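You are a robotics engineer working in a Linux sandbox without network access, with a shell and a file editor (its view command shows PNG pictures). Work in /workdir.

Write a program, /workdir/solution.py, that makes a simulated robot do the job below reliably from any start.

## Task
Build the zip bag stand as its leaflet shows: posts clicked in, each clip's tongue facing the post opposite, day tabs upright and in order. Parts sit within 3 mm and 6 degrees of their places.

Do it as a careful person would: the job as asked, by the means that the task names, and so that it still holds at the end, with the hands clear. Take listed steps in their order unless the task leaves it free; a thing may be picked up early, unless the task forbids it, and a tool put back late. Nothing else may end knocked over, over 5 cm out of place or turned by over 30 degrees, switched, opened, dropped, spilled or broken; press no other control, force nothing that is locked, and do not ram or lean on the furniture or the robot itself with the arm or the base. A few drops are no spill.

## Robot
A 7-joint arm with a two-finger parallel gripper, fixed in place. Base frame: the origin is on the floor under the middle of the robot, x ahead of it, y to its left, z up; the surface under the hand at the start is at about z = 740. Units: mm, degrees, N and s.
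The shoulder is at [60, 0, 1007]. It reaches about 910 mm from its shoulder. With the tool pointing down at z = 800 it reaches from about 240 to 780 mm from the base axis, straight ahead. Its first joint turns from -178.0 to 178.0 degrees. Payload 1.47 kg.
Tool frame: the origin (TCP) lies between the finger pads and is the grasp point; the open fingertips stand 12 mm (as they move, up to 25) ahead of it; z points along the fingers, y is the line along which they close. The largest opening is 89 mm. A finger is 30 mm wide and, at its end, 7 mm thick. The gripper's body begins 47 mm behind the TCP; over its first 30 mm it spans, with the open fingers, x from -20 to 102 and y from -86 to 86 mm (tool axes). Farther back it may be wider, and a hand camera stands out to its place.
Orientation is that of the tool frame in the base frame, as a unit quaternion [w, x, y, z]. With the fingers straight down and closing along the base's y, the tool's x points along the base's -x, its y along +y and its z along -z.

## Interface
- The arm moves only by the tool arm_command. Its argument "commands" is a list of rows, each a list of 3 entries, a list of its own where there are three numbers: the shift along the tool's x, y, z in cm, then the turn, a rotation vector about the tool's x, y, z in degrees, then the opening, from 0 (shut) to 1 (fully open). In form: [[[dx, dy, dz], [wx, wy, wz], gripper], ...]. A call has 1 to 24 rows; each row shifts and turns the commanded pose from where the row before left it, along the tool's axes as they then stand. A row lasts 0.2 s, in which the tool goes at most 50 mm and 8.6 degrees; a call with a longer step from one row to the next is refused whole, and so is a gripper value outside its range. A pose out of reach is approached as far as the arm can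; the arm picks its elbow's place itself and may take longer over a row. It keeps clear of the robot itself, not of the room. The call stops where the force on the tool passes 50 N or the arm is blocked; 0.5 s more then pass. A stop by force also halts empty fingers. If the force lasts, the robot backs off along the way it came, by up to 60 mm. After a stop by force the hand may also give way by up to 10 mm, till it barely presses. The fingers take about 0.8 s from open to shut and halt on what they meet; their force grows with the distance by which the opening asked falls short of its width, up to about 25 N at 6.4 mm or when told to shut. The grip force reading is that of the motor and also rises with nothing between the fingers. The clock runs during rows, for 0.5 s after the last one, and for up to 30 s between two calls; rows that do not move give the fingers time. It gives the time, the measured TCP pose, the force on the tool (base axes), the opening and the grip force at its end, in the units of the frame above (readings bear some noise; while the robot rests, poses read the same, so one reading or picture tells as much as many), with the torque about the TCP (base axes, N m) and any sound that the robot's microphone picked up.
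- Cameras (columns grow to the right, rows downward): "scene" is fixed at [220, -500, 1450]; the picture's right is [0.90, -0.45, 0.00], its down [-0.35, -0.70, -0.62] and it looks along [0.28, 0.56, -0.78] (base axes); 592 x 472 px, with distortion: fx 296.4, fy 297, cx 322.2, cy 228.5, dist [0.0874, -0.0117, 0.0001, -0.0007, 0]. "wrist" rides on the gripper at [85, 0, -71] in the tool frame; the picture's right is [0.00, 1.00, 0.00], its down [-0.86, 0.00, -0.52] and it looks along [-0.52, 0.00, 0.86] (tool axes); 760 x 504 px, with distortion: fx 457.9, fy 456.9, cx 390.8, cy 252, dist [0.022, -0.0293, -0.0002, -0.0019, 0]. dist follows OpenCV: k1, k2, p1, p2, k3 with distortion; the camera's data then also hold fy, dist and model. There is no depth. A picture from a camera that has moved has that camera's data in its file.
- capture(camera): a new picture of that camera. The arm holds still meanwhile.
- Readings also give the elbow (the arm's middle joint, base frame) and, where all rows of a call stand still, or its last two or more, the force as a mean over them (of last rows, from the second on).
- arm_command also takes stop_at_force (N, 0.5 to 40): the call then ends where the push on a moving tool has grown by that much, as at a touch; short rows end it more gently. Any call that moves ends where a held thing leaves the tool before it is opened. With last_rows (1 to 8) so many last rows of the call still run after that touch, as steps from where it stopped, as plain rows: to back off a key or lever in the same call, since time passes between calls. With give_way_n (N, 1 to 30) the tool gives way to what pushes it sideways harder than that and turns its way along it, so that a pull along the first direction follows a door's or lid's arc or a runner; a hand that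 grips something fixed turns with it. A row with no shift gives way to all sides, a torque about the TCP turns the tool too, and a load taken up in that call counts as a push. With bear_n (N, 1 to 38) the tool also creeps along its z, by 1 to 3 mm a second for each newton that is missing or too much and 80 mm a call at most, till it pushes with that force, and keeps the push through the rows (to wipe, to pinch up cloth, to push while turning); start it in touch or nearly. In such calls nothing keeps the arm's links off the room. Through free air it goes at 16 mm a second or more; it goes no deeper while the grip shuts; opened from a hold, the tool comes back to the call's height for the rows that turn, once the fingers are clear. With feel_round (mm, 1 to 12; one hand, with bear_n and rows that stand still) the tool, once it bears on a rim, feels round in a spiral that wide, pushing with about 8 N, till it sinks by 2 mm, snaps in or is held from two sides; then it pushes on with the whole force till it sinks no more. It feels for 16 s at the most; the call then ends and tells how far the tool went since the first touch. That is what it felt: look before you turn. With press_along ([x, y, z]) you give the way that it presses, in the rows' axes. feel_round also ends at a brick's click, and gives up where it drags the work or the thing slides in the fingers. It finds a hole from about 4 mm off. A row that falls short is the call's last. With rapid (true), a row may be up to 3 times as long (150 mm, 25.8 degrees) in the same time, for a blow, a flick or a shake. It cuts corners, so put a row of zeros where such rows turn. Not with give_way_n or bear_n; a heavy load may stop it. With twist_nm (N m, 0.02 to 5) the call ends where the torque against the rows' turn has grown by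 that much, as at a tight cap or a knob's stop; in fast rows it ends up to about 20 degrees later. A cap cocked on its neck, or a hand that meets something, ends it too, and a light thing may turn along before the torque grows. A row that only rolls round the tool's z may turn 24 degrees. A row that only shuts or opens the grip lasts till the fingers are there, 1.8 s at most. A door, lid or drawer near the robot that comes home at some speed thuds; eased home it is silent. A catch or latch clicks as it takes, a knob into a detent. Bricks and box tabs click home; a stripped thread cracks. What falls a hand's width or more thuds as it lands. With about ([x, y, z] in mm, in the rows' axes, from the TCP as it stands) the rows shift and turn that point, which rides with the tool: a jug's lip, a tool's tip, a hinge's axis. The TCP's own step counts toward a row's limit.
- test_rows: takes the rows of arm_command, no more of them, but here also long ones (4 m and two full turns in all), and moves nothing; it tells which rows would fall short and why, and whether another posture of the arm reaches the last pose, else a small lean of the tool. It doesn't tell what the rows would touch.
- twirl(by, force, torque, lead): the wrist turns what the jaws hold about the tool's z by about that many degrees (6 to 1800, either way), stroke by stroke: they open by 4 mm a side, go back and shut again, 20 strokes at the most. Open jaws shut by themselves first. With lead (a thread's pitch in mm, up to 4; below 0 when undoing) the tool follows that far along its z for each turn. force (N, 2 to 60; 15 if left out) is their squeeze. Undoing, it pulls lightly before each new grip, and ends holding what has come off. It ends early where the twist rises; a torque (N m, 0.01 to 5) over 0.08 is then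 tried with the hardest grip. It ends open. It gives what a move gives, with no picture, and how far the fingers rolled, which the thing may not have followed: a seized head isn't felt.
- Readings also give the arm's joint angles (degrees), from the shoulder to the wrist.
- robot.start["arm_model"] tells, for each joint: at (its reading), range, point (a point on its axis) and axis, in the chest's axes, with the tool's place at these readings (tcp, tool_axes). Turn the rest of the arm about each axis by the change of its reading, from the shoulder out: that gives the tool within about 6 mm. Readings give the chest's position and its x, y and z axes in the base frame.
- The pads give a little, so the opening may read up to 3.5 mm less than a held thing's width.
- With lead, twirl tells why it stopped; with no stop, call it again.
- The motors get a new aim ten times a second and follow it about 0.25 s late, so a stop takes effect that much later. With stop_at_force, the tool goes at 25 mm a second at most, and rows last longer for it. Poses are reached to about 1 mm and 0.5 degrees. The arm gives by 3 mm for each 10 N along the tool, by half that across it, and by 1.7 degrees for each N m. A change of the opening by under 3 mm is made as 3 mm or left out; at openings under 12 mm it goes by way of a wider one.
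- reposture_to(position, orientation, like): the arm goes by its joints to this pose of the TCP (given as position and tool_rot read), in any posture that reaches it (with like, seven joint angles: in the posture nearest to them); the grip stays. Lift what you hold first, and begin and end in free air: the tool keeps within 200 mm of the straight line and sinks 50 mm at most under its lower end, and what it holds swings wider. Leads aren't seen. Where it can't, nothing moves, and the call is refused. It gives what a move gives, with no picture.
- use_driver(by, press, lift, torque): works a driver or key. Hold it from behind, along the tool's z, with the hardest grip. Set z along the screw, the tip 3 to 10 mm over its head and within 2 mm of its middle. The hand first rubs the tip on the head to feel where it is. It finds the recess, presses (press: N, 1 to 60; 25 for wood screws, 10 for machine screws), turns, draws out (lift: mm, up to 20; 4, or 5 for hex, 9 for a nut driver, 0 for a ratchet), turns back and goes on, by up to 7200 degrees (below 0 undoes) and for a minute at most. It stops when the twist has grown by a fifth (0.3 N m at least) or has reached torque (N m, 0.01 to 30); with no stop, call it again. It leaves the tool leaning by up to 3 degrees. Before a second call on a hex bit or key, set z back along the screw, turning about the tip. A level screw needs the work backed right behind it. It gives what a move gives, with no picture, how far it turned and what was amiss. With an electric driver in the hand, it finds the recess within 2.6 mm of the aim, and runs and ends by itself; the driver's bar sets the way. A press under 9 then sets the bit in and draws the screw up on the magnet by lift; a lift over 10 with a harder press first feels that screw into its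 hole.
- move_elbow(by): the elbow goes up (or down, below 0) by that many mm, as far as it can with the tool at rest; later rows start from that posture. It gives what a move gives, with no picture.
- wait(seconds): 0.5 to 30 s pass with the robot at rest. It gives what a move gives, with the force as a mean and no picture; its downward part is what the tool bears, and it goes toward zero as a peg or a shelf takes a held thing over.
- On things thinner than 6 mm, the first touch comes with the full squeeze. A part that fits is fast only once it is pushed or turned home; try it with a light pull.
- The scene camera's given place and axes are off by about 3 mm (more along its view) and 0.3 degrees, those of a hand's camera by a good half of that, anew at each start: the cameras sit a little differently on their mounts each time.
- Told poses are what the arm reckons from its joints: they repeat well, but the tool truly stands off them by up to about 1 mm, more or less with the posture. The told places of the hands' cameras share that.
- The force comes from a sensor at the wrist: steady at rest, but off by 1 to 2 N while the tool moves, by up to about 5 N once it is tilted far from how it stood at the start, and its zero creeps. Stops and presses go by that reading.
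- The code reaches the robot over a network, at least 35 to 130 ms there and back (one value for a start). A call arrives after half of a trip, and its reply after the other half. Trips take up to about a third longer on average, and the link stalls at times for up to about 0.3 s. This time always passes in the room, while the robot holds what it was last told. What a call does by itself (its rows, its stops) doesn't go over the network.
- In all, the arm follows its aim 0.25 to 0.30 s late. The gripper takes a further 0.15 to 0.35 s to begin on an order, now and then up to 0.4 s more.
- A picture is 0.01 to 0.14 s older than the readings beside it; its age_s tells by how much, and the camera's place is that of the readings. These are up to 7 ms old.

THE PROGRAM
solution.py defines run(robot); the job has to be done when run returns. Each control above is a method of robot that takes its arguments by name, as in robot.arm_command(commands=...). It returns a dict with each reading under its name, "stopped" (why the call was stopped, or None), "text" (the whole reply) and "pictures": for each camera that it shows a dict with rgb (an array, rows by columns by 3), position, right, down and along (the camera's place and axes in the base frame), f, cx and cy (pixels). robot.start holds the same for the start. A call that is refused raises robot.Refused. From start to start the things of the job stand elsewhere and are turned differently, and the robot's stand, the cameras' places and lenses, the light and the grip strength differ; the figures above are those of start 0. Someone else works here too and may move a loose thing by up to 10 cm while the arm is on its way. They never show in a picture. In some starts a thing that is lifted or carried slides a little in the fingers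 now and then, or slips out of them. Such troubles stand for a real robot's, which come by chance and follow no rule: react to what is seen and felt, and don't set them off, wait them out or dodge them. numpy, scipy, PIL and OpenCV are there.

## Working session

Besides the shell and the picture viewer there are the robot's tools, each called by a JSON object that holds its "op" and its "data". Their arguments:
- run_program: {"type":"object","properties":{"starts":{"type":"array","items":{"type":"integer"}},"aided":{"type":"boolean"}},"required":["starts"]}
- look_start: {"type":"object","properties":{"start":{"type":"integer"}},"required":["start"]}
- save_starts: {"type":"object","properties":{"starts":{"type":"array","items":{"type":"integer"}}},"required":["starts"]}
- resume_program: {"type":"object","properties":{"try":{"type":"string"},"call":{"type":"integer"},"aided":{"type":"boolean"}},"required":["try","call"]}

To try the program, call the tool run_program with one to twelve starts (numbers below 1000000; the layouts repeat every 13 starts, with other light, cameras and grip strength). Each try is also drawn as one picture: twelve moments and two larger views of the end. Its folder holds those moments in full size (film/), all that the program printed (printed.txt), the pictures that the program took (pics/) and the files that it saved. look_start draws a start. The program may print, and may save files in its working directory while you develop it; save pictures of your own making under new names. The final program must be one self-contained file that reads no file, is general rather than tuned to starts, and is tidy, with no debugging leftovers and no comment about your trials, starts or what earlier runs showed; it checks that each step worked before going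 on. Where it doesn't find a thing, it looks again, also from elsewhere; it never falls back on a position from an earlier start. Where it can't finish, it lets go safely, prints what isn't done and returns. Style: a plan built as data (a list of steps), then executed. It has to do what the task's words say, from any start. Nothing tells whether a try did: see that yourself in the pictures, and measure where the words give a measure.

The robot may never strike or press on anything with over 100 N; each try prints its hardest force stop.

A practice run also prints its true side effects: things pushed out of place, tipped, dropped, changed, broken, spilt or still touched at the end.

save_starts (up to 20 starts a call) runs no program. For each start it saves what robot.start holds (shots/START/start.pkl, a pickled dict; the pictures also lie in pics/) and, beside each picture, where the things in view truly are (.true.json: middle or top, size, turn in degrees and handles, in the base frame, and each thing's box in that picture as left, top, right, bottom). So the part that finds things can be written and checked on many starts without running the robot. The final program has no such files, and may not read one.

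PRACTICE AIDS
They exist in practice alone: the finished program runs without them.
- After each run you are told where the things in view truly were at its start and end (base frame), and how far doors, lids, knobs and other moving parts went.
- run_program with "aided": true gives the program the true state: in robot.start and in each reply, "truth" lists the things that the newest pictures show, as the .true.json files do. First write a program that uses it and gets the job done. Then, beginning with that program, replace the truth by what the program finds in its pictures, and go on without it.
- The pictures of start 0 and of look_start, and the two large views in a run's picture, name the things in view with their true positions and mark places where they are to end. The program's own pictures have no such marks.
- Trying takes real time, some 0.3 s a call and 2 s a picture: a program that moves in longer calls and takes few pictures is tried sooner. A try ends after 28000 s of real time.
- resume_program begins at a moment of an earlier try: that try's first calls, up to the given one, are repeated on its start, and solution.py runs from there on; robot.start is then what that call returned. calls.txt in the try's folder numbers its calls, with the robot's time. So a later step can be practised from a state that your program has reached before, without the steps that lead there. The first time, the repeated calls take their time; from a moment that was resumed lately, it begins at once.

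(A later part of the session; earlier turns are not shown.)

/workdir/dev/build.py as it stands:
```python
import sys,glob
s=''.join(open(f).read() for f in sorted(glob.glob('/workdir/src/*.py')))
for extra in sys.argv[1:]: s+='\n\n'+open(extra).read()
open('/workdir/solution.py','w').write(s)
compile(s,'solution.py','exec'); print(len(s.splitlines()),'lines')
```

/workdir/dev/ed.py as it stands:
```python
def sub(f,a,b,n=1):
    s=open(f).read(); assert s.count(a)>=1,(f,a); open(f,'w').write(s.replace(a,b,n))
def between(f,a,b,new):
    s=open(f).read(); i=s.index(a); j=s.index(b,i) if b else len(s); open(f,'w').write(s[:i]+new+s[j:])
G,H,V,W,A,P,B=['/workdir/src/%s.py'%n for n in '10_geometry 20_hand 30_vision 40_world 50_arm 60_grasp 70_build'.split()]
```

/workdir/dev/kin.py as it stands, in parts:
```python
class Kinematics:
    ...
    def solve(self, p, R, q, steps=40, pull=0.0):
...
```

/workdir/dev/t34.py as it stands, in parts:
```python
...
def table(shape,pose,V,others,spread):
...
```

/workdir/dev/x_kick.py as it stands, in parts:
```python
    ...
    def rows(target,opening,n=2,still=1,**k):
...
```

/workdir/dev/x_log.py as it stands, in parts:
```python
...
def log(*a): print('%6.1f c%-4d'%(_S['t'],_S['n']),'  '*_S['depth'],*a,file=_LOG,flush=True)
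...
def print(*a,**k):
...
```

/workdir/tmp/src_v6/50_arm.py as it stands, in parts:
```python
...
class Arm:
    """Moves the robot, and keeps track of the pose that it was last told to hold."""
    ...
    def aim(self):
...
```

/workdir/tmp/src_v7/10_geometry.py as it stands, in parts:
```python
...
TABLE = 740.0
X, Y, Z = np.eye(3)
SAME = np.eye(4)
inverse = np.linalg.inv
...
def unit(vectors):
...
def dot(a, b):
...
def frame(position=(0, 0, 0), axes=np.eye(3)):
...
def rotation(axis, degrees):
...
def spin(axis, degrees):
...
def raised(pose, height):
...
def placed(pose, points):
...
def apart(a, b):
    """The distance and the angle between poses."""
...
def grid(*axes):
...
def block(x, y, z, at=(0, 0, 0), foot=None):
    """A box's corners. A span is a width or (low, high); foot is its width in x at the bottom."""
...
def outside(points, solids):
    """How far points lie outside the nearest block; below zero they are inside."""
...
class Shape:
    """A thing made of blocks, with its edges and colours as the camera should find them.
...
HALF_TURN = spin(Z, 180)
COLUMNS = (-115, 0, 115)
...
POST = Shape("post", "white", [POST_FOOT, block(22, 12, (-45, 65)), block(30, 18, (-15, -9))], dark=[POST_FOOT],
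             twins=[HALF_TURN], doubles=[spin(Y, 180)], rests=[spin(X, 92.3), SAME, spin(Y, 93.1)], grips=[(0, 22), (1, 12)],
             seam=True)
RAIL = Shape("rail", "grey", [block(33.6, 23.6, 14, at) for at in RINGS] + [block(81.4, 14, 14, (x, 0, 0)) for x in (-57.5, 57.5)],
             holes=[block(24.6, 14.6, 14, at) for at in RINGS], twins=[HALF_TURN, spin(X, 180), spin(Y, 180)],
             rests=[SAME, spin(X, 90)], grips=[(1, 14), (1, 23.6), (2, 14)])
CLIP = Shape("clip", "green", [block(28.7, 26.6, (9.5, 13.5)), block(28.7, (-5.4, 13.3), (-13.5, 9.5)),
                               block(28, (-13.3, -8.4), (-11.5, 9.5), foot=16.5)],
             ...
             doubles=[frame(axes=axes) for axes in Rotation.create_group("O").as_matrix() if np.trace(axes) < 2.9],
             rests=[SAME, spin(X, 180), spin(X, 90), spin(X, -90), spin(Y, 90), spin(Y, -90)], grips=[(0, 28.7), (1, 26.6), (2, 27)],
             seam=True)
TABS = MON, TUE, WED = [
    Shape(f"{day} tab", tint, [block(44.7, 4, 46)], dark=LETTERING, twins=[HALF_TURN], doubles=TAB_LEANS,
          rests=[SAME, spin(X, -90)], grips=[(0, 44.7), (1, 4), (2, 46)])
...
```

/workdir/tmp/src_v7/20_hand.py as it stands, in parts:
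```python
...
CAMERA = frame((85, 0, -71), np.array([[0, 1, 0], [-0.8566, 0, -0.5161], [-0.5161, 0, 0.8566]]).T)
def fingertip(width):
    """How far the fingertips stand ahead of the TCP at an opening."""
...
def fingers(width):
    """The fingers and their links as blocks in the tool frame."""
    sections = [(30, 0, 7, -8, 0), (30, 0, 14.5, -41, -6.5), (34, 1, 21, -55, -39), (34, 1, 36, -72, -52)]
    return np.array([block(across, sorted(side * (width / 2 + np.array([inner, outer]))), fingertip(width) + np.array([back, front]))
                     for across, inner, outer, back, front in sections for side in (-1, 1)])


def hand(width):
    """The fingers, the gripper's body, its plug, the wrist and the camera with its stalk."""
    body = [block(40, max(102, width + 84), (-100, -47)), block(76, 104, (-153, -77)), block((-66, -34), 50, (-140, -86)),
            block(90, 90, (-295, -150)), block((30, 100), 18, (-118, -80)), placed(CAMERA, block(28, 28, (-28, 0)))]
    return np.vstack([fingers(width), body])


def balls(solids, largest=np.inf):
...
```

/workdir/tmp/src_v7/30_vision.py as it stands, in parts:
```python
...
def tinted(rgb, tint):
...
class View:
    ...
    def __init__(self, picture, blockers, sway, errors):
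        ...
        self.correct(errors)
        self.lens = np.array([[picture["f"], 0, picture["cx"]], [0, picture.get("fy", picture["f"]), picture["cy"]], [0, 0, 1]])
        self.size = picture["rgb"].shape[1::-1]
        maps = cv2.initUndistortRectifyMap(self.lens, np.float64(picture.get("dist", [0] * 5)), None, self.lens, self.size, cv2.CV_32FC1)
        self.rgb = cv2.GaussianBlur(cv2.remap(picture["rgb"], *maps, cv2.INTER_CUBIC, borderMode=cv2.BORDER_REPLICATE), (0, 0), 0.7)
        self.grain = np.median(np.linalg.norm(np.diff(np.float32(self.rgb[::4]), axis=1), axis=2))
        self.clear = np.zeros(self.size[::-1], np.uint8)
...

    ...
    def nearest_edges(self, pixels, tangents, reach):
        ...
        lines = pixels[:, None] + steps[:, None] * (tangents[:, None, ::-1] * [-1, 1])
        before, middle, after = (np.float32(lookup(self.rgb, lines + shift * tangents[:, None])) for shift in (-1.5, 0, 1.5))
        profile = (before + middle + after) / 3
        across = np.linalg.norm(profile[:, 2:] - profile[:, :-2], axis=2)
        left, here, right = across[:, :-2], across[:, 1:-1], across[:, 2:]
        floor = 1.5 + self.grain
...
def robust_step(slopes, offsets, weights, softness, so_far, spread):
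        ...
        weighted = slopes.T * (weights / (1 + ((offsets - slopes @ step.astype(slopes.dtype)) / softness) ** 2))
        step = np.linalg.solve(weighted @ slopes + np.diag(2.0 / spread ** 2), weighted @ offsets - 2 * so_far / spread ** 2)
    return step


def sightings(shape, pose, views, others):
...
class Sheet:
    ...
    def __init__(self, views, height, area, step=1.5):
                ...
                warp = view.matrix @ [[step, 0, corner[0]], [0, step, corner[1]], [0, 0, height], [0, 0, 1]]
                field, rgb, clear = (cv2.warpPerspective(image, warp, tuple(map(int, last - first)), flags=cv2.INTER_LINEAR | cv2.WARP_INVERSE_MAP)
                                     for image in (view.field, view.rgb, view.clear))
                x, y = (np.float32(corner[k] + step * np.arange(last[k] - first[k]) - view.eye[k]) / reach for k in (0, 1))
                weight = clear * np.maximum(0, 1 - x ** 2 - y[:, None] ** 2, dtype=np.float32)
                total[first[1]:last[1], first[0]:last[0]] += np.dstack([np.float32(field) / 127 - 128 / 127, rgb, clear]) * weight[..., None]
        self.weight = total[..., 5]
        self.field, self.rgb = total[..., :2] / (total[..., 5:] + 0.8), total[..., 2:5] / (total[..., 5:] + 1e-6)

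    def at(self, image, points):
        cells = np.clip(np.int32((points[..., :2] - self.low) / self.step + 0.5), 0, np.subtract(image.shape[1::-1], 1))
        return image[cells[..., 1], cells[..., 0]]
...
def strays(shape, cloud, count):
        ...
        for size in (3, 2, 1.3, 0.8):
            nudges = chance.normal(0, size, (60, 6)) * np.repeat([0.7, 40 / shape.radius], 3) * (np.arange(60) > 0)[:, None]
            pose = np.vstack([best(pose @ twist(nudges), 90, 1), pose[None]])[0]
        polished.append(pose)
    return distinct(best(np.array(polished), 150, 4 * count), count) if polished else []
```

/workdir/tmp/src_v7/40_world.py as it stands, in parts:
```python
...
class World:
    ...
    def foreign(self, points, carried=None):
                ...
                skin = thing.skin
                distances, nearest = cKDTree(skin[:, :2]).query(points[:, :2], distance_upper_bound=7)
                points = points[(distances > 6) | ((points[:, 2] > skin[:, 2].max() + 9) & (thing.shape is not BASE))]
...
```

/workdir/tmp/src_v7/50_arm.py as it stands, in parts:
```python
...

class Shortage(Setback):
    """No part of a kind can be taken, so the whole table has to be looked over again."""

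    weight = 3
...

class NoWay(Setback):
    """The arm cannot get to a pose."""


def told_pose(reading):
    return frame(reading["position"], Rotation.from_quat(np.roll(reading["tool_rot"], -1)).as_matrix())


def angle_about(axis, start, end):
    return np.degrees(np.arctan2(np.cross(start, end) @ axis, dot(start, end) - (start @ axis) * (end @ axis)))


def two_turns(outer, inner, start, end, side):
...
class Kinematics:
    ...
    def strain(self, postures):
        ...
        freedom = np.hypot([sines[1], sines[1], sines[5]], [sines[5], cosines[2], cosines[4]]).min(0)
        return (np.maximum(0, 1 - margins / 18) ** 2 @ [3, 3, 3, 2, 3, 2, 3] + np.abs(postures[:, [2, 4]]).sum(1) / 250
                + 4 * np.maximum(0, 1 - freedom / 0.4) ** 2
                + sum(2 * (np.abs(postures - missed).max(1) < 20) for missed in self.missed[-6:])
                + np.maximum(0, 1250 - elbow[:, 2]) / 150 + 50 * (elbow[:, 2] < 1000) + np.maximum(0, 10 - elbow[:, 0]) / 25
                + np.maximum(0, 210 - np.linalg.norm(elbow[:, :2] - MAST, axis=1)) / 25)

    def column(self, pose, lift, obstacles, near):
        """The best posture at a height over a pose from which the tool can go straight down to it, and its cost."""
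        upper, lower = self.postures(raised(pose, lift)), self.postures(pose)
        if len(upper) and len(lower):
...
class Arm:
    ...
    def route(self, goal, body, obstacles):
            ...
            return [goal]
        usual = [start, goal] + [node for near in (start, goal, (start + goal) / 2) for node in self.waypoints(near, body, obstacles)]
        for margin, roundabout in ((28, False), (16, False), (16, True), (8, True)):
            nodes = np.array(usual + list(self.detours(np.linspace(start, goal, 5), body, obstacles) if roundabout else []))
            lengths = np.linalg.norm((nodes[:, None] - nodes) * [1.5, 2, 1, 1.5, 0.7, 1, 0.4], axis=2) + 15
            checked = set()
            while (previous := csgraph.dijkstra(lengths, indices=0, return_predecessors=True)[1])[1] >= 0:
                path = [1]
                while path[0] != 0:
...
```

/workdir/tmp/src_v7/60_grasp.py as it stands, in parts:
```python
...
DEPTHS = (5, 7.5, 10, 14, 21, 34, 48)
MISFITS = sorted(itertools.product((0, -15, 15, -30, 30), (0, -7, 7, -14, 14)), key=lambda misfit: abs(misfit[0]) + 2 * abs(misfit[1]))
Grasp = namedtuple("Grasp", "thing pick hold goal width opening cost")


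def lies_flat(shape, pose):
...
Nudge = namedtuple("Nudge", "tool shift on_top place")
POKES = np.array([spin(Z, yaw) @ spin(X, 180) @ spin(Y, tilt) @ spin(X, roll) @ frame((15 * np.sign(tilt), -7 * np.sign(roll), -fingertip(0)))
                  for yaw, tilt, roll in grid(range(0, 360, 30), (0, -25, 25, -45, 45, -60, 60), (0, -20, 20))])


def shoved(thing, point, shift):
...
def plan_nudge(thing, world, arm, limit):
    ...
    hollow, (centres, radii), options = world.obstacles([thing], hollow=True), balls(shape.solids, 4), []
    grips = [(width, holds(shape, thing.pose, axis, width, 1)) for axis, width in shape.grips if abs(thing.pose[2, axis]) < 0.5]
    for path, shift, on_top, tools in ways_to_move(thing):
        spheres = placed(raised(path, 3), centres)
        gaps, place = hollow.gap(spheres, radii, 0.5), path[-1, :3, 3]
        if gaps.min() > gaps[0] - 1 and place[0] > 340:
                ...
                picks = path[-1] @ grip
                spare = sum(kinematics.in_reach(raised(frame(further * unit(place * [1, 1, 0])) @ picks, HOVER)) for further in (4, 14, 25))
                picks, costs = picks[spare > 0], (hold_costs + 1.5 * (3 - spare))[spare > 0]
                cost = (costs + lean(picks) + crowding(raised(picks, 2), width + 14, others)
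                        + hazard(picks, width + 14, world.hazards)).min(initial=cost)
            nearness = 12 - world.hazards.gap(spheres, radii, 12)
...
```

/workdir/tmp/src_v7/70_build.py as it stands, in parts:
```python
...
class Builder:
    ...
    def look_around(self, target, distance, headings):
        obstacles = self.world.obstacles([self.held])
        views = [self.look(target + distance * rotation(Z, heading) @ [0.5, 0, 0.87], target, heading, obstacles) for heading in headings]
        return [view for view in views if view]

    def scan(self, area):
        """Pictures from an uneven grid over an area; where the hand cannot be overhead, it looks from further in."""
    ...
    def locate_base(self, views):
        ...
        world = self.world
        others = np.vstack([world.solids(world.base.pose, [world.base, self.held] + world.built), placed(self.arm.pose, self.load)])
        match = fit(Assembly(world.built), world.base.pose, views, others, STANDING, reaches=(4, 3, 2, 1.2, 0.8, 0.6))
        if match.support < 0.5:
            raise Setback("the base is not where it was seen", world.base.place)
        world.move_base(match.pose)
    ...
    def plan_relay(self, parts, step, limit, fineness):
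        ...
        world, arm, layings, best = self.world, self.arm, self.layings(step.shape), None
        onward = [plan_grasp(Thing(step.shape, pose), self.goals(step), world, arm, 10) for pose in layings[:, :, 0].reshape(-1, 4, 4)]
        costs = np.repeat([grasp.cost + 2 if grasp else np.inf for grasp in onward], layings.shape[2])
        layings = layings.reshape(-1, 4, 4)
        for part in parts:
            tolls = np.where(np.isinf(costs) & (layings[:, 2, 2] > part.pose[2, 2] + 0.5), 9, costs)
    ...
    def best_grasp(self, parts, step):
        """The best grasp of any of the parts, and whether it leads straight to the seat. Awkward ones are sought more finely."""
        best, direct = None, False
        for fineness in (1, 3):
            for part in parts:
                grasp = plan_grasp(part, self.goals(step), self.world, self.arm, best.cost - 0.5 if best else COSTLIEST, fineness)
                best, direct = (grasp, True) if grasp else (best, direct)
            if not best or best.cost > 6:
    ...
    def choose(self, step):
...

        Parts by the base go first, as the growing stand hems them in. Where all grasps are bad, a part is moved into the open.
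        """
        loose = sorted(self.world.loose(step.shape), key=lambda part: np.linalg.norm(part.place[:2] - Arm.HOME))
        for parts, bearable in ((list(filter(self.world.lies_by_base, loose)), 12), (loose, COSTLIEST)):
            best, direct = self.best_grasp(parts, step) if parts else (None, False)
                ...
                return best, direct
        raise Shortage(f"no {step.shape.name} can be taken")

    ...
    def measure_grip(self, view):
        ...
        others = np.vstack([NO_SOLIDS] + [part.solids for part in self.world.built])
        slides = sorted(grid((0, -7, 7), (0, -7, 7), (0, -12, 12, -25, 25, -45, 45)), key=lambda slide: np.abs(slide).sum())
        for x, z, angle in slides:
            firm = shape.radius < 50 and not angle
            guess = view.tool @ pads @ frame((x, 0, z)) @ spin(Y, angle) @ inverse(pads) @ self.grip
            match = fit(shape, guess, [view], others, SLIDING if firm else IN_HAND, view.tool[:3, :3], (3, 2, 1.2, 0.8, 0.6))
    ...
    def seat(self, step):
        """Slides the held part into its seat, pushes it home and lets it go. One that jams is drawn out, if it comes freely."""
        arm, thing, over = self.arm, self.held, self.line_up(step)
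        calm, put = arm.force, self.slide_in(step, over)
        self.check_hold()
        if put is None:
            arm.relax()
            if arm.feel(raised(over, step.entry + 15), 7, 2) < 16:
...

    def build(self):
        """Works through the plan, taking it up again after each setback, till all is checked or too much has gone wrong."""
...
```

```bash
cd /workdir/dev; cat > wrap1.py <<'E'
from ed import *
def rep(f,table):
    L=open(f).read().split('\n')
    for k in sorted(table,key=lambda k:-(k if isinstance(k,int) else k[0])):
        a,b=(k,k) if isinstance(k,int) else k
        L[a-1:b]=table[k].strip('\n').split('\n')
    open(f,'w').write('\n'.join(L))
rep(G,{
193:'''
RINGS, HOLDER_SLOTS = grid(COLUMNS, [0], [0]), grid([0], (-38, 0, 38), [0])
RACK_SOCKETS = grid((-29, 29), (-52, 0, 52), [0])
''',
(205,206):'''
             twins=[HALF_TURN], doubles=[spin(Y, 180)], rests=[spin(X, 92.3), SAME, spin(Y, 93.1)],
             grips=[(0, 22), (1, 12)], seam=True)
''',
207:'''
RAIL = Shape("rail", "grey",
             [block(33.6, 23.6, 14, at) for at in RINGS] + [block(81.4, 14, 14, (x, 0, 0)) for x in (-57.5, 57.5)],
''',
(214,215):'''
             rests=[SAME, spin(X, 180), spin(X, 90), spin(X, -90), spin(Y, 90), spin(Y, -90)],
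             grips=[(0, 28.7), (1, 26.6), (2, 27)], seam=True)
'''})
rep(H,{
17:'''
    return np.array([block(across, sorted(side * (width / 2 + np.array([inner, outer]))),
                           fingertip(width) + np.array([back, front]))
''',
(23,24):'''
    body = [block(40, max(102, width + 84), (-100, -47)), block(76, 104, (-153, -77)),
            block((-66, -34), 50, (-140, -86)), block(90, 90, (-295, -150)),
            block((30, 100), 18, (-118, -80)), placed(CAMERA, block(28, 28, (-28, 0)))]
'''})
rep(V,{
35:'''
        self.lens = np.array([[picture["f"], 0, picture["cx"]],
                              [0, picture.get("fy", picture["f"]), picture["cy"]],
                              [0, 0, 1]])
''',
(37,38):'''
        distortion = np.float64(picture.get("dist", [0] * 5))
        maps = cv2.initUndistortRectifyMap(self.lens, distortion, None, self.lens, self.size, cv2.CV_32FC1)
        straight = cv2.remap(picture["rgb"], *maps, cv2.INTER_CUBIC, borderMode=cv2.BORDER_REPLICATE)
        self.rgb = cv2.GaussianBlur(straight, (0, 0), 0.7)
''',
102:'''
            strength = np.linalg.norm(field, axis=2, keepdims=True)
            self.edge_field = np.uint8(128.5 + 127 * field / np.maximum(1, strength))
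''',
109:'''
        before, middle, after = (np.float32(lookup(self.rgb, lines + shift * tangents[:, None]))
                                 for shift in (-1.5, 0, 1.5))
''',
114:'''
        along = np.linalg.norm(after - before, axis=2)[:, 2:-2]
        peaks = (here >= left) & (here > right) & (here > floor) & (along < 1.3 * here)
''',
145:'''
        step = np.linalg.solve(weighted @ slopes + np.diag(2.0 / spread ** 2),
                               weighted @ offsets - 2 * so_far / spread ** 2)
''',
(200,203):'''
                sway = np.hstack([levers(slopes, points, view.tool) @ view.sway, levers(slopes, points, view.pose)])
                terms = np.zeros((len(points), len(spread)), np.float32)
                terms[:, :13] = -sway
                terms[:, 13 + 6 * index:19 + 6 * index] = levers(slopes, points, frame(thing.place))
                rows.append((terms, np.float32(offsets), np.float32(weights)))
''',
(230,232):'''
    shown, coloured = np.zeros((2, len(points)))
    for view in views:
        pixels = view.project(points)[None]
        clear = lookup(view.clear, pixels)[0]
        shown += clear
        coloured += clear * lookup(cv2.dilate(np.uint8(tinted(view.rgb, tint)), np.ones((5, 5))), pixels)[0]
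    return coloured / np.maximum(1, shown)
''',
(250,254):'''
                field, rgb, clear = (cv2.warpPerspective(image, warp, tuple(map(int, last - first)),
                                                         flags=cv2.INTER_LINEAR | cv2.WARP_INVERSE_MAP)
                                     for image in (view.field, view.rgb, view.clear))
                x, y = (np.float32(corner[k] + step * np.arange(last[k] - first[k]) - view.eye[k]) / reach
                        for k in (0, 1))
                weight = clear * np.maximum(0, 1 - x ** 2 - y[:, None] ** 2, dtype=np.float32)
                layers = np.dstack([np.float32(field) / 127 - 128 / 127, rgb, clear])
                total[first[1]:last[1], first[0]:last[0]] += layers * weight[..., None]
''',
264:'''
    """Likely poses of a shape that lies as in the rest pose, in an area and outside the taken blocks; best first."""
''',
282:'''
        expected = np.stack([np.cos(doubled), np.sin(doubled)], -1)
        scores = dot(sheet.at(field, placed(poses, points[some])), expected).mean(1)
''',
288:'''
        turns = rotation(Z, np.degrees(across - headings[anchor]) + flip)
        poses = frame(spots, turns) @ frame(-points[anchor] * [1, 1, 0])
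''',
321:'''
            likeness = field[..., 0] * headings[:, :1] + field[..., 1] * headings[:, 1:]
            agreement += weight * np.clip(likeness / 100, 0, 1)
''',
335:'''
    """Likely poses of a shape that may lie anyhow, by how well its upper edges run through a cloud; best first."""
''',
355:'''
            corners = placed(poses, shape.corners)
            poses = poses[np.linalg.norm(corners - corners[0], axis=2).max(1) > 8]
''',
365:'''
    poses = (along(lines.mean(1), unit(lines[:, 1] - lines[:, 0]))
             @ inverse(along(shape.edges[samples], shape.tangents[samples])))
''',
369:'''
            nudges = chance.normal(0, size, (60, 6)) * np.repeat([0.7, 40 / shape.radius], 3)
            nudges[0] = 0
'''})
rep(W,{
88:'''
    """The kit's things, the walls, and the edges of all else: as clutter now, and as scenery at the first look."""
''',
96:'''
        """The room beneath the clutter's edges counts as filled, and what is tall enough to topple as a hazard."""
''',
138:'''
        """Fences the table off where the green wall or the unseen begins.

        The fence stands further in at the height of sills, and it runs on past the robot.
        """
''',
150:'''
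            line = sheet.low + np.c_[columns, rows][::2] * sheet.step
            fence += [np.c_[line, np.full(len(line), height)] for height in heights]
''',
211:'''
                    lying = raised(shape.rests[rest], TABLE + height)
                    poses = proposals(shape, lying, views, wider, 2 * count + 4, taken)
''',
228:'''
        """The places at which most unexplained points gather that stand out well and have a lacking part's tint."""
''',
(231,232):'''
        if len(cloud) and self.lacking:
            cloud = cloud[sum(tint_share(cloud, shape.tint, views) for shape in self.lacking) > 0.6]
'''})
sub(W,"distances, nearest = cKDTree(skin[:, :2]).query(points[:, :2], distance_upper_bound=7)","distances = cKDTree(skin[:, :2]).query(points[:, :2], distance_upper_bound=7)[0]")
rep(A,{
40:'''
    rest = np.sqrt(dot(end, end)[..., None] - a ** 2 - b ** 2 + 0j)
    between = a * outer + b * inner + side[:, None] * rest * np.cross(outer, inner)
''',
84:'''
        aside = np.hypot(shoulder[..., 0], shoulder[..., 1]) - np.hypot(*wrist[:2])
        return np.hypot(aside, shoulder[..., 2] - wrist[2]) < self.span
''',
108:'''
        """How awkward postures are: near the limits, rolled, nearly singular, missed before or with a bad elbow."""
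''',
(112,116):'''
        return (np.maximum(0, 1 - margins / 18) ** 2 @ [3, 3, 3, 2, 3, 2, 3]
                + np.abs(postures[:, [2, 4]]).sum(1) / 250
                + 4 * np.maximum(0, 1 - freedom / 0.4) ** 2
                + sum(2 * (np.abs(postures - missed).max(1) < 20) for missed in self.missed[-6:])
                + np.maximum(0, 1250 - elbow[:, 2]) / 150 + 50 * (elbow[:, 2] < 1000)
                + np.maximum(0, 10 - elbow[:, 0]) / 25
                + np.maximum(0, 210 - np.linalg.norm(elbow[:, :2] - MAST, axis=1)) / 25)
''',
123:'''
            costs = ((self.strain(upper) + self.strain(lower)[nearest]) / 2 + (steps / 50) ** 2
                     + np.abs(upper - near).max(1) / 300)
''',
(222,224):'''
        """How much room the hand's spheres and the forearm have in each posture. The tool has to stay over the map."""
        poses, links = self.kinematics.forward(postures)
        centres = np.concatenate([placed(poses, body[0]), links], -2)
        room = obstacles.room(centres, np.r_[body[1], Kinematics.LINK_RADII], 30)
''',
(228,232):'''
        """Whether the straight way between two postures keeps a margin; near its ends it may be as close as they."""
        poses, links = self.kinematics.forward(np.linspace(start, end, 9))
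        centres = np.concatenate([placed(poses, body[0]), links], 1)
        length = np.linalg.norm(np.diff(centres, axis=0), axis=2).max(1).sum()
        count = int(length / 12) + 3
        room = self.room(np.linspace(start, end, count), body, obstacles)
        growth = 0.1 * np.linspace(0, length, count) - 3
''',
242:'''
                costs = np.linalg.norm(options - posture, axis=1) + 10 * self.kinematics.strain(options)
                option = options[costs.argmin()]
''',
254:'''
        """The shortest chain of postures to the goal whose legs are all clear, by the widest margin that serves."""
''',
(258,260):'''
        usual = [start, goal] + [node for near in (start, goal, (start + goal) / 2)
                                 for node in self.waypoints(near, body, obstacles)]
        for margin, roundabout in ((28, False), (16, False), (16, True), (8, True)):
            detours = self.detours(np.linspace(start, goal, 5), body, obstacles) if roundabout else []
            nodes = np.array([*usual, *detours])
'''})
rep(P,{
8:'''
MISFITS = sorted(itertools.product((0, -15, 15, -30, 30), (0, -7, 7, -14, 14)),
                 key=lambda misfit: abs(misfit[0]) + 2 * abs(misfit[1]))
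''',
28:'''
    inner, outer = (outside(face + (width / 2 + beyond) * Y, solids) for beyond in (-0.3, 0.3))
    face = face[(inner < 0) & (outer > 0)]
''',
79:'''
    """What it costs that the hand has little room; infinite where it has none. The fingers' ends need less."""
''',
(118,120):'''
    """The cheapest grasp under the limit that takes a part to one of the goal poses, each of which has its toll.

    The fingers may meet the part a little askew and turn it as they shut. Each failure nearby makes room count more.
''',
153:'''
            totals[some] += (crowding(raised(picks[some], slack), width, others) / 4
                             + hazard(picks[some], opening, world.hazards))
''',
158:'''
                        put = goals[goal] @ tools[index]
                        total = totals[index] + table[index, goal] - costs[index] + strain - 2
''',
163:'''
                                best = Grasp(thing, picks[index], hold, goals[goal], width, opening, total)
                                limit = total - 0.2
''',
174:'''
POKES = np.array([spin(Z, yaw) @ spin(X, 180) @ spin(Y, tilt) @ spin(X, roll)
                  @ frame((15 * np.sign(tilt), -7 * np.sign(roll), -fingertip(0)))
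''',
189:'''
    """The poses in which the shut fingers stand just clear of a part, backed off points on it by one of the shifts."""
''',
197:'''
    """A part's paths when drawn along by its top or pushed at a side, each with the fingers' shift and first poses."""
''',
206:'''
    count = min(20, len(sides)) if abs(thing.pose[2, 2]) < 0.1 else 0
    for index in sides[np.linspace(0, len(sides) - 1, count).astype(int)]:
''',
217:'''
    grips = [(width, holds(shape, thing.pose, axis, width, 1))
             for axis, width in shape.grips if abs(thing.pose[2, axis]) < 0.5]
''',
225:'''
                spare = sum(kinematics.in_reach(raised(frame(further * unit(place * [1, 1, 0])) @ picks, HOVER))
                            for further in (4, 14, 25))
''',
230:'''
            cost += (nearness.max() - nearness[0]) / 2 - np.linalg.norm(shift) / 100
            options.append((cost, shift, on_top, tools, place))
''',
(232,233):'''
        tips = placed(tools, fingertip(0) * Z[None])[:, 0]
        offsets = np.linalg.norm((tips - thing.place)[:, :2], axis=1) / shape.radius
        totals = (gain + lean(tools) + 3 * np.abs(tools[:, 2, 1]) + (3 + 3 * offsets if on_top else 1)
                  + discredit(tools, world.failed_grasps, 0))
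'''})
rep(B,{
81:'''
        """Takes a picture from an eye point, with its top towards a heading; None if the hand cannot get there."""
''',
96:'''
        views = [self.look(target + distance * rotation(Z, heading) @ [0.5, 0, 0.87], target, heading, obstacles)
                 for heading in headings]
''',
157:'''
                refound = any(apart(thing.pose, other.pose)[0] <= 10 for other in world.all(thing.shape))
                if thing.shape in world.lacking and not refound:
''',
171:'''
        others = np.vstack([world.solids(world.base.pose, [world.base, self.held] + world.built),
                            placed(self.arm.pose, self.load)])
''',
189:'''
        """The poses in which a part may be laid on a free spot, by its rests, turns and twins. Tabs lie flat."""
''',
200:'''
        onward = [plan_grasp(Thing(step.shape, pose), self.goals(step), world, arm, 10)
                  for pose in layings[:, :, 0].reshape(-1, 4, 4)]
''',
206:'''
            limit = best.cost - 0.5 if best else limit
            best = plan_grasp(part, layings[some], world, arm, limit, fineness, tolls[some]) or best
''',
210:'''
        """The best grasp of any of the parts, and whether it leads straight to the seat.

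        Awkward ones are sought more finely.
        """
''',
214:'''
                limit = best.cost - 0.5 if best else COSTLIEST
                grasp = plan_grasp(part, self.goals(step), self.world, self.arm, limit, fineness)
''',
226:'''
        Parts by the base go first, as the growing stand hems them in. Where all grasps are bad, a part is moved
        into the open.
''',
292:'''
        """Raises the held part, drawing it out from under what might overhang it. One that catches is put back."""
''',
326:'''
        slides = sorted(grid((0, -7, 7), (0, -7, 7), (0, -12, 12, -25, 25, -45, 45)),
                        key=lambda slide: np.abs(slide).sum())
''',
330:'''
            spread = SLIDING if firm else IN_HAND
            match = fit(shape, guess, [view], others, spread, view.tool[:3, :3], (3, 2, 1.2, 0.8, 0.6))
''',
364:'''
            lowest = np.vstack([placed(goal, thing.shape.corners), placed(put, fingers(0)[0])])[:, 2].min()
            goal = raised(goal, TABLE - lowest)
''',
415:'''
        """Slides the held part down, feeling round if it catches. Returns the seat's pose if the part got well in."""
''',
427:'''
        """Slides the held part into its seat, pushes it home and lets it go.

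        One that jams is drawn out again, if it comes freely.
        """
''',
450:'''
        """Moves the held tab off its slot's wall, which would tip it as it is let go; calm is the force in the air."""
''',
479:'''
        """Whether a pose is that of a step's seat, as nearly as pictures can tell. A leaning tab may lean further."""
''',
533:'''
        """Works through the plan, taking it up again after each setback, till all is checked or too much went wrong."""
'''})
E
python3 wrap1.py; cd ..; awk 'length>120{print FILENAME":"FNR": "$0}' src/*.py; diff -r tmp/src_v7 src | grep '^<' | wc -l; python3 dev/build.py; diff tmp/src_v7/30_vision.py src/30_vision.py | sed -n 40,100p
```

```text
94
2111 lines
---
>                 sway = np.hstack([levers(slopes, points, view.tool) @ view.sway, levers(slopes, points, view.pose)])
>                 terms = np.zeros((len(points), len(spread)), np.float32)
>                 terms[:, :13] = -sway
>                 terms[:, 13 + 6 * index:19 + 6 * index] = levers(slopes, points, frame(thing.place))
>                 rows.append((terms, np.float32(offsets), np.float32(weights)))
230,232c239,245
<     shown = np.array([lookup(view.clear, view.project(points)[None])[0] for view in views])
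<     coloured = [lookup(cv2.dilate(np.uint8(tinted(view.rgb, tint)), np.ones((5, 5))), view.project(points)[None])[0] for view in views]
<     return (shown * coloured).sum(0) / np.maximum(1, shown.sum(0))
---
>     shown, coloured = np.zeros((2, len(points)))
>     for view in views:
>         pixels = view.project(points)[None]
>         clear = lookup(view.clear, pixels)[0]
>         shown += clear
>         coloured += clear * lookup(cv2.dilate(np.uint8(tinted(view.rgb, tint)), np.ones((5, 5))), pixels)[0]
>     return coloured / np.maximum(1, shown)
250c263,264
<                 field, rgb, clear = (cv2.warpPerspective(image, warp, tuple(map(int, last - first)), flags=cv2.INTER_LINEAR | cv2.WARP_INVERSE_MAP)
---
>                 field, rgb, clear = (cv2.warpPerspective(image, warp, tuple(map(int, last - first)),
>                                                          flags=cv2.INTER_LINEAR | cv2.WARP_INVERSE_MAP)
252c266,267
<                 x, y = (np.float32(corner[k] + step * np.arange(last[k] - first[k]) - view.eye[k]) / reach for k in (0, 1))
---
>                 x, y = (np.float32(corner[k] + step * np.arange(last[k] - first[k]) - view.eye[k]) / reach
>                         for k in (0, 1))
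254c269,270
<                 total[first[1]:last[1], first[0]:last[0]] += np.dstack([np.float32(field) / 127 - 128 / 127, rgb, clear]) * weight[..., None]
---
>                 layers = np.dstack([np.float32(field) / 127 - 128 / 127, rgb, clear])
>                 total[first[1]:last[1], first[0]:last[0]] += layers * weight[..., None]
264c280
<     """Likely poses of a shape that lies as in the rest pose, in an area and outside the taken blocks; the best first."""
---
>     """Likely poses of a shape that lies as in the rest pose, in an area and outside the taken blocks; best first."""
282c298,299
<         scores = dot(sheet.at(field, placed(poses, points[some])), np.stack([np.cos(doubled), np.sin(doubled)], -1)).mean(1)
---
>         expected = np.stack([np.cos(doubled), np.sin(doubled)], -1)
>         scores = dot(sheet.at(field, placed(poses, points[some])), expected).mean(1)
288c305,306
<         poses = frame(spots, rotation(Z, np.degrees(across - headings[anchor]) + flip)) @ frame(-points[anchor] * [1, 1, 0])
---
>         turns = rotation(Z, np.degrees(across - headings[anchor]) + flip)
>         poses = frame(spots, turns) @ frame(-points[anchor] * [1, 1, 0])
321c339,340
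<             agreement += weight * np.clip((field[..., 0] * headings[:, :1] + field[..., 1] * headings[:, 1:]) / 100, 0, 1)
---
>             likeness = field[..., 0] * headings[:, :1] + field[..., 1] * headings[:, 1:]
>             agreement += weight * np.clip(likeness / 100, 0, 1)
335c354
<     """Likely poses of a shape that may lie in any way, by how well its upper edges run through a cloud; the best first."""
---
>     """Likely poses of a shape that may lie anyhow, by how well its upper edges run through a cloud; best first."""
355c374,375
<             poses = poses[np.linalg.norm(placed(poses, shape.corners) - placed(poses[0], shape.corners), axis=2).max(1) > 8]
---
>             corners = placed(poses, shape.corners)
>             poses = poses[np.linalg.norm(corners - corners[0], axis=2).max(1) > 8]
```

```bash
cd /workdir/dev; python3 - <<'E'
from ed import *
sub(A,'''class NoWay(Setback):
    """The arm cannot get to a pose."""
''','''class NoWay(Setback):
    """The arm cannot get to a pose."""


@contextlib.contextmanager
def faults_as_setbacks(robot):
    """Treats a refused call, or a reckoning that fails on poor pictures, as a setback."""
    try:
        yield
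    except (robot.Refused, ValueError, IndexError, cv2.error) as fault:
        raise Shortage(f"cannot go on as planned: {fault}") from fault
''')
sub(A,'''class Shortage(Setback):
    """No part of a kind can be taken, so the whole table has to be looked over again."""
''','''class Impasse(Setback):
    """There is no way on with what is known, so the whole table has to be looked over again."""
''')
sub(A,'raise Shortage(','raise Impasse(')
sub(B,'raise Shortage(','raise Impasse(')
between(B,'    def build(self):',None,'''    def work_through(self, resuming):
        """Does the steps of the plan that are still open, and checks the whole stand."""
        if self.world.floor > TABLE:
            self.survey()
        elif resuming:
            self.recover()
        for step in PLAN:
            if step.what not in self.done:
                self.do(step)
        self.inspect(PLAN, self.world.base.place + 70 * Z, 380)

    def build(self):
        """Takes the plan up again after each setback, till too much has gone wrong. Tells whether all is checked."""
        setbacks = Counter()
        while setbacks[len(self.done)] < 12:
            try:
                with faults_as_setbacks(self.arm.robot):
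                    self.work_through(resuming=bool(setbacks))
                return True
            except Setback as setback:
                print(f"After {len(self.done)} parts: {setback}")
                self.misses += 1
                setbacks[len(self.done)] += setback.weight
                self.doubts += setback.doubts
        return False

    def withdraw(self):
        """Lays down what is held and takes the hand up and away."""
        for _ in range(3):
            try:
                with faults_as_setbacks(self.arm.robot):
                    if self.held:
                        self.lay_down()
                    return self.go_above(frame((*Arm.HOME, 1050)) @ spin(X, 180), 0)
            except Setback as setback:
                print(f"On withdrawing: {setback}")
        if self.held:
            self.arm.feel(raised(self.arm.aim, TABLE - self.arm.aim[2, 3]), 3)
            self.release()


def run(robot):
    builder = Builder(robot)
    checked = builder.build()
    builder.withdraw()
    missing = [step.what for step in PLAN if step.what not in builder.done]
    print("The stand is built." if checked else "Not done: " + ", ".join(missing + ["the last check"]))
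''')
E
cd ..; grep -n Shortage -r src dev/x_*.py dev/lib.py; python3 dev/build.py dev/x_log.py; awk 'length>120{print FILENAME":"FNR": "$0}' src/*.py; cat dev/lib.py | head -60; cat dev/t26.py
```

```text
2231 lines
import sys,glob,json,pickle,time,os
os.environ.setdefault('OMP_NUM_THREADS','1'); os.environ.setdefault('OPENBLAS_NUM_THREADS','1')
sys.path.insert(0,'/workdir/dev')
for _f in sorted(glob.glob('/workdir/src/*.py')): exec(compile(open(_f).read(),_f,'exec'))
from util import grid as tile, zoom
np.set_printoptions(suppress=True,linewidth=170,precision=2)
BY={0:-150,1:-50,2:-250,3:-250,4:-150,5:-250,6:-150,7:-50,8:-150,9:-150,10:-150,11:-100,12:-50}
MOUNTS_=json.load(open('/workdir/dev/mounts.json'))
def runname(i): return '004_start0' if i==0 else f'005_start{i}'
def loadpic(f):
    p=json.load(open(f[:-4]+'.json')); p['rgb']=cv2.imread(f)[...,::-1].copy(); return p
def runviews(i,cal=True):
    m=twist(np.array(MOUNTS_[str(i)])) if cal else SAME
    return [View(loadpic(f),88.8,m) for f in sorted(glob.glob(f'/workdir/runs/{runname(i)}/pics/*_wrist.png'))[1:]]
def truthof(i): return json.load(open(f'/workdir/runs/{runname(i)}/truth.json'))
def wire(im,view,solids,col=(0,0,255)):
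    for c in solids:
        uv=view.project(c)
        for f in FACES: cv2.polylines(im,[np.int32(uv[f]*16)],True,col,1,cv2.LINE_AA,4)
    return im
def dots(im,view,shape,pose,others=NO_SOLIDS,col=(0,0,255)):
    s,o=visible_edges(shape,pose,view,others)
    for u,k in zip(view.project(placed(pose,shape.edges[s])),o): cv2.circle(im,tuple(np.int32(u*16)),12,col if k else (255,255,0),-1,cv2.LINE_AA,4)
    return im
def bgr(v): return v.rgb[...,::-1].copy()
def yawof(T): return np.degrees(np.arctan2(T[1,0],T[0,0]))
SHAPES={s.name:s for s in KIT}
TRUE={'post':'white post','rail':'grey rail','clip':'green bag clip','MON tab':'yellow day','TUE tab':'red day','WED tab':'blue day'}
def loadworld(run):
    d=pickle.load(open(f'/workdir/runs/{run}/world.pkl','rb')); w=World(); w.things=[Thing(SHAPES[n],p) for n,p in d['things']]
    w.set_clutter(d['clutter']); w.walls,w.floor=d['walls'],TABLE; return w,d
def drawworld(w,s=0.8,extra=()):
    im=np.full((int(900*s),int(1400*s),3),255,np.uint8)
    uv=lambda p:np.int32(np.stack([(650-p[...,1])*s,(1100-p[...,0])*s],-1))
    def pts(p,c):
        u=uv(p); ok=(u>=0).all(1)&(u<[im.shape[1],im.shape[0]]).all(1); im[u[ok,1],u[ok,0]]=c[ok] if np.ndim(c)>1 else c
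    pts(w.walls,(0,160,0))
    c=w.clutter[np.argsort(w.clutter[:,2])]
    if len(c):
        col=cv2.applyColorMap(np.uint8(np.clip((c[:,2]-740)*2,0,255))[None],cv2.COLORMAP_JET)[0]
        for d in ([0,0,0],[1.3,0,0],[0,1.3,0],[1.3,1.3,0]): pts(c+d,col)
    for t in w.things:
        for b in t.solids: cv2.polylines(im,[cv2.convexHull(uv(b))],True,(0,0,0) if t.shape in(BASE,RACK,HOLDER) else (200,0,200),1)
    for sol,col in extra:
        for b in sol: cv2.polylines(im,[cv2.convexHull(uv(b))],True,col,1)
    return im
def compare(w,TR):
    out=[]
    for t in w.things:
        if t.shape.name in TRUE:
            c=[x for x in TR if TRUE[t.shape.name] in x['name']]
            x=min(c,key=lambda x:np.linalg.norm(t.place-x['centre']),default=None)
            if x is None or np.linalg.norm(t.place-x['centre'])>15: out.append(f'{t.shape.name} UNMATCHED {t.place.round()}'); continue
            e=t.place-x['centre']; dy=(yawof(t.pose)-x['yaw']+180)%360-180
            if not(t.shape is CLIP or (t.shape is POST and x['tilt']>45)): dy=(dy+90)%180-90
            if np.abs(e).max()>3 or abs(dy)>2 or abs(np.degrees(np.arccos(t.pose[2,2]))-x['tilt'])%177>3: out.append(f"{t.shape.name} at {x['centre']} err {e.round(1)} yaw {dy:.1f} tilt {np.degrees(np.arccos(t.pose[2,2])):.1f}/{x['tilt']}")
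    for x in TR:
        if any(v in x['name'] for v in TRUE.values()) and min(np.linalg.norm(t.place-x['centre']) for t in w.things)>15: out.append(f"MISSED {x['name']} {x['centre']} tilt {x['tilt']}")
    return out
def startof(i): return pickle.load(open(f'/workdir/shots/{i}/start.pkl','rb'))
"""Offline kinematic run of the whole plan (no vision)."""
from lib import *
import resource
class Sim:
    class Refused(Exception): pass
    def __init__(s,i):
        s.start=startof(i); s.K=Kinematics(s.start); s.K.low[:]=[-175,-116,-175,20,-175,-95,-175]; s.K.high[:]=[175,118,175,181,175,178,175]
        s.q=np.array(s.start['joint angles']); s.T=told_pose(s.start); s.w=88.8; s.n=0; s.Q=[]; s.short=0
    def out(s):
        return {'position':s.T[:3,3],'tool_rot':np.roll(Rotation.from_matrix(s.T[:3,:3]).as_quat(),1),'joint angles':s.q,'width':s.w,'stopped':None,'wrist_force':[0,0,0]}
    def arm_command(s,commands,**k):
        for d,r,g in commands:
            s.T=s.T@twist(np.r_[np.array(d)*10,r]); s.w=g*WIDEST
        for _ in range(30):
            E=inverse(s.K.forward(s.q)[0])@s.T; e=np.r_[E[:3,3],Rotation.from_matrix(E[:3,:3]).as_rotvec(degrees=True)]
            if np.abs(e).max()<0.05: break
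            d=np.linalg.pinv(s.K.sway(s.q))@e; s.q=s.q+d*min(1,5/np.abs(d).max())
        if ((s.q<s.K.low)|(s.q>s.K.high)).any(): s.short+=1
        return s.out()
    def reposture_to(s,position,orientation,like):
        s.n+=1; s.q=np.array(like); s.Q.append(s.q); s.T=frame(position,Rotation.from_quat(np.roll(orientation,-1)).as_matrix()); return s.out()
def sim(i):
    b=offworld(i); r=Sim(i); e=b.arm.errors; b.arm=Arm(r); fakedrag(b); return b,r
def fakedrag(b):
    def drag(t,limit):
        p=plan_nudge(t,b.world,b.arm,limit)
        if p:
            b.nudges+=1; b.world.failed_grasps.append(p[0]); m='DRAG %s top %s at %s by %s limit %.1f z%s'%(t.shape.name,p.on_top,t.place.round(),p[1].round(),limit,p[0][:3,2].round(1))
            t.pose=[w[0][-1] for w in ways_to_move(t) if np.allclose(w[0][-1,:3,3],p.place)][0]; raise Setback(m)
    b.nudge=drag
if __name__=='__main__':
  for i in map(int,sys.argv[1:]):
    b,r=sim(i); w=b.world; arm=b.arm; t0=time.process_time(); out=[]; relays=0
    for step in PLAN:
        for attempt in range(8):
            t1=time.process_time(); stage='choose'; n0=r.n
            try:
                g,direct=b.choose(step); tilt=lambda T:np.degrees(np.arccos(min(1,-T[2,2]))); w.failed_grasps.append(g.pick); t2=time.process_time()
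                stage='pick'; b.set_opening(g.opening); b.go_above(g.pick,HOVER); arm.glide(g.pick); arm.grip(g.width); qp=arm.joints
                b.nudges=0; b.held,b.grip,b.held_width=g.thing,inverse(g.hold),g.width; b.lift(); w.failed_grasps.pop()
                stage='put'; put=g.goal@g.hold; b.go_above(put,CLEARING); arm.glide(put); qq=arm.joints; b.held=None; g.thing.pose=g.goal; arm.grip(g.width+10); arm.glide(raised(put,CLEARING))
                if g.cost>6.5 or len(sys.argv)==2 or time.process_time()-t2>3: out.append('   %s %s at %s cost %.1f tilt %.0f/%.0f open %.0f/%.0f (%.0f+%.0fs)'%(step.what,'' if direct else 'RELAY',g.pick[:2,3].round(),g.cost,tilt(g.pick),tilt(put),g.opening,g.width,t2-t1,time.process_time()-t2))
                relays+=not direct
                if direct: g.thing.seat=step.seat; break
            except Setback as e:
                if 'DRAG' in str(e): out.append('   '+str(e)); continue
                out.append(f'   {step.what} FAIL in {stage}: {e} {[t.place.round() for t in w.loose(step.shape)] if stage=="choose" else g.pick[:3,3].round()}')
                pickle.dump((arm.joints,g.pick if stage=='pick' else put,stage),open(f'/workdir/tmp/fail{i}.pkl','wb')) if stage!='choose' else 0
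                b.held=None
                if stage=='choose': break
        if not any(t.seat is step.seat for t in w.things):
            t=(w.loose(step.shape) or [None])[0]
            if t: t.seat=step.seat; w.move_base(w.base.pose)
    Q=np.array(r.Q); print(i,'relays',relays,'cpu %.0f jumps %d limit hits %d'%(time.process_time()-t0,r.n,r.short),'q4',np.int32([Q[:,3].min(),Q[:,3].max()]),'q6',np.int32([Q[:,5].min(),Q[:,5].max()])); print('\n'.join(out),flush=True)
```

```bash
cd /workdir/dev; cat >> x_log.py <<'E'

_wt=Builder.work_through
def _wt2(b,resuming):
    try: return _wt(b,resuming)
    except Setback: raise
    except Exception: log('FAULT '+traceback.format_exc()); raise
Builder.work_through=_wt2
E
nproc; for i in 0 4 10 12; do (timeout 500 python3 t26.py $i $i 2>&1 | head -12 > ../tmp/o$i.txt) & done; wait; cat ../tmp/o{0,4,10,12}.txt; cd ..; python3 dev/build.py dev/x_log.py
```

```text
2
0 relays 2 cpu 29 jumps 84 limit hits 0 q4 [ 41 155] q6 [ 10 116]
   front middle post RELAY at [703. 153.] cost 6.6 tilt 3/2 open 36/22 (7+1s)
   front right post RELAY at [667. 181.] cost 8.8 tilt 17/17 open 28/22 (5+0s)
0 relays 2 cpu 28 jumps 84 limit hits 0 q4 [ 41 155] q6 [ 10 116]
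   front middle post RELAY at [703. 153.] cost 6.6 tilt 3/2 open 36/22 (7+1s)
   front right post RELAY at [667. 181.] cost 8.8 tilt 17/17 open 28/22 (5+0s)
4 relays 5 cpu 58 jumps 93 limit hits 0 q4 [ 34 163] q6 [-44 103]
   front left post RELAY at [551. 202.] cost 6.9 tilt 28/28 open 36/22 (12+0s)
   front middle post RELAY at [849. 178.] cost 7.2 tilt 32/32 open 36/22 (6+1s)
4 relays 5 cpu 51 jumps 93 limit hits 0 q4 [ 34 163] q6 [-44 103]
   front left post RELAY at [551. 202.] cost 6.9 tilt 28/28 open 36/22 (11+0s)
   front middle post RELAY at [849. 178.] cost 7.2 tilt 32/32 open 36/22 (6+1s)
10 relays 4 cpu 54 jumps 88 limit hits 0 q4 [ 30 153] q6 [-44 122]
   back left post RELAY at [483.  28.] cost 6.5 tilt 3/2 open 36/22 (8+0s)
   front middle post RELAY at [839. 107.] cost 7.4 tilt 28/28 open 36/22 (8+1s)
10 relays 4 cpu 49 jumps 88 limit hits 0 q4 [ 30 153] q6 [-44 122]
   back left post RELAY at [483.  28.] cost 6.5 tilt 3/2 open 36/22 (7+0s)
   front middle post RELAY at [839. 107.] cost 7.4 tilt 28/28 open 36/22 (7+1s)
12 relays 5 cpu 54 jumps 83 limit hits 0 q4 [ 37 153] q6 [-38 108]
   back left post RELAY at [711.  26.] cost 7.5 tilt 18/75 open 36/22 (6+0s)
   back left post RELAY at [479. -52.] cost 8.9 tilt 13/13 open 36/22 (6+0s)
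12 relays 5 cpu 47 jumps 83 limit hits 0 q4 [ 37 153] q6 [-38 108]
   back left post RELAY at [711.  26.] cost 7.5 tilt 18/75 open 36/22 (5+0s)
   back left post RELAY at [479. -52.] cost 8.9 tilt 13/13 open 36/22 (5+0s)
2238 lines
```

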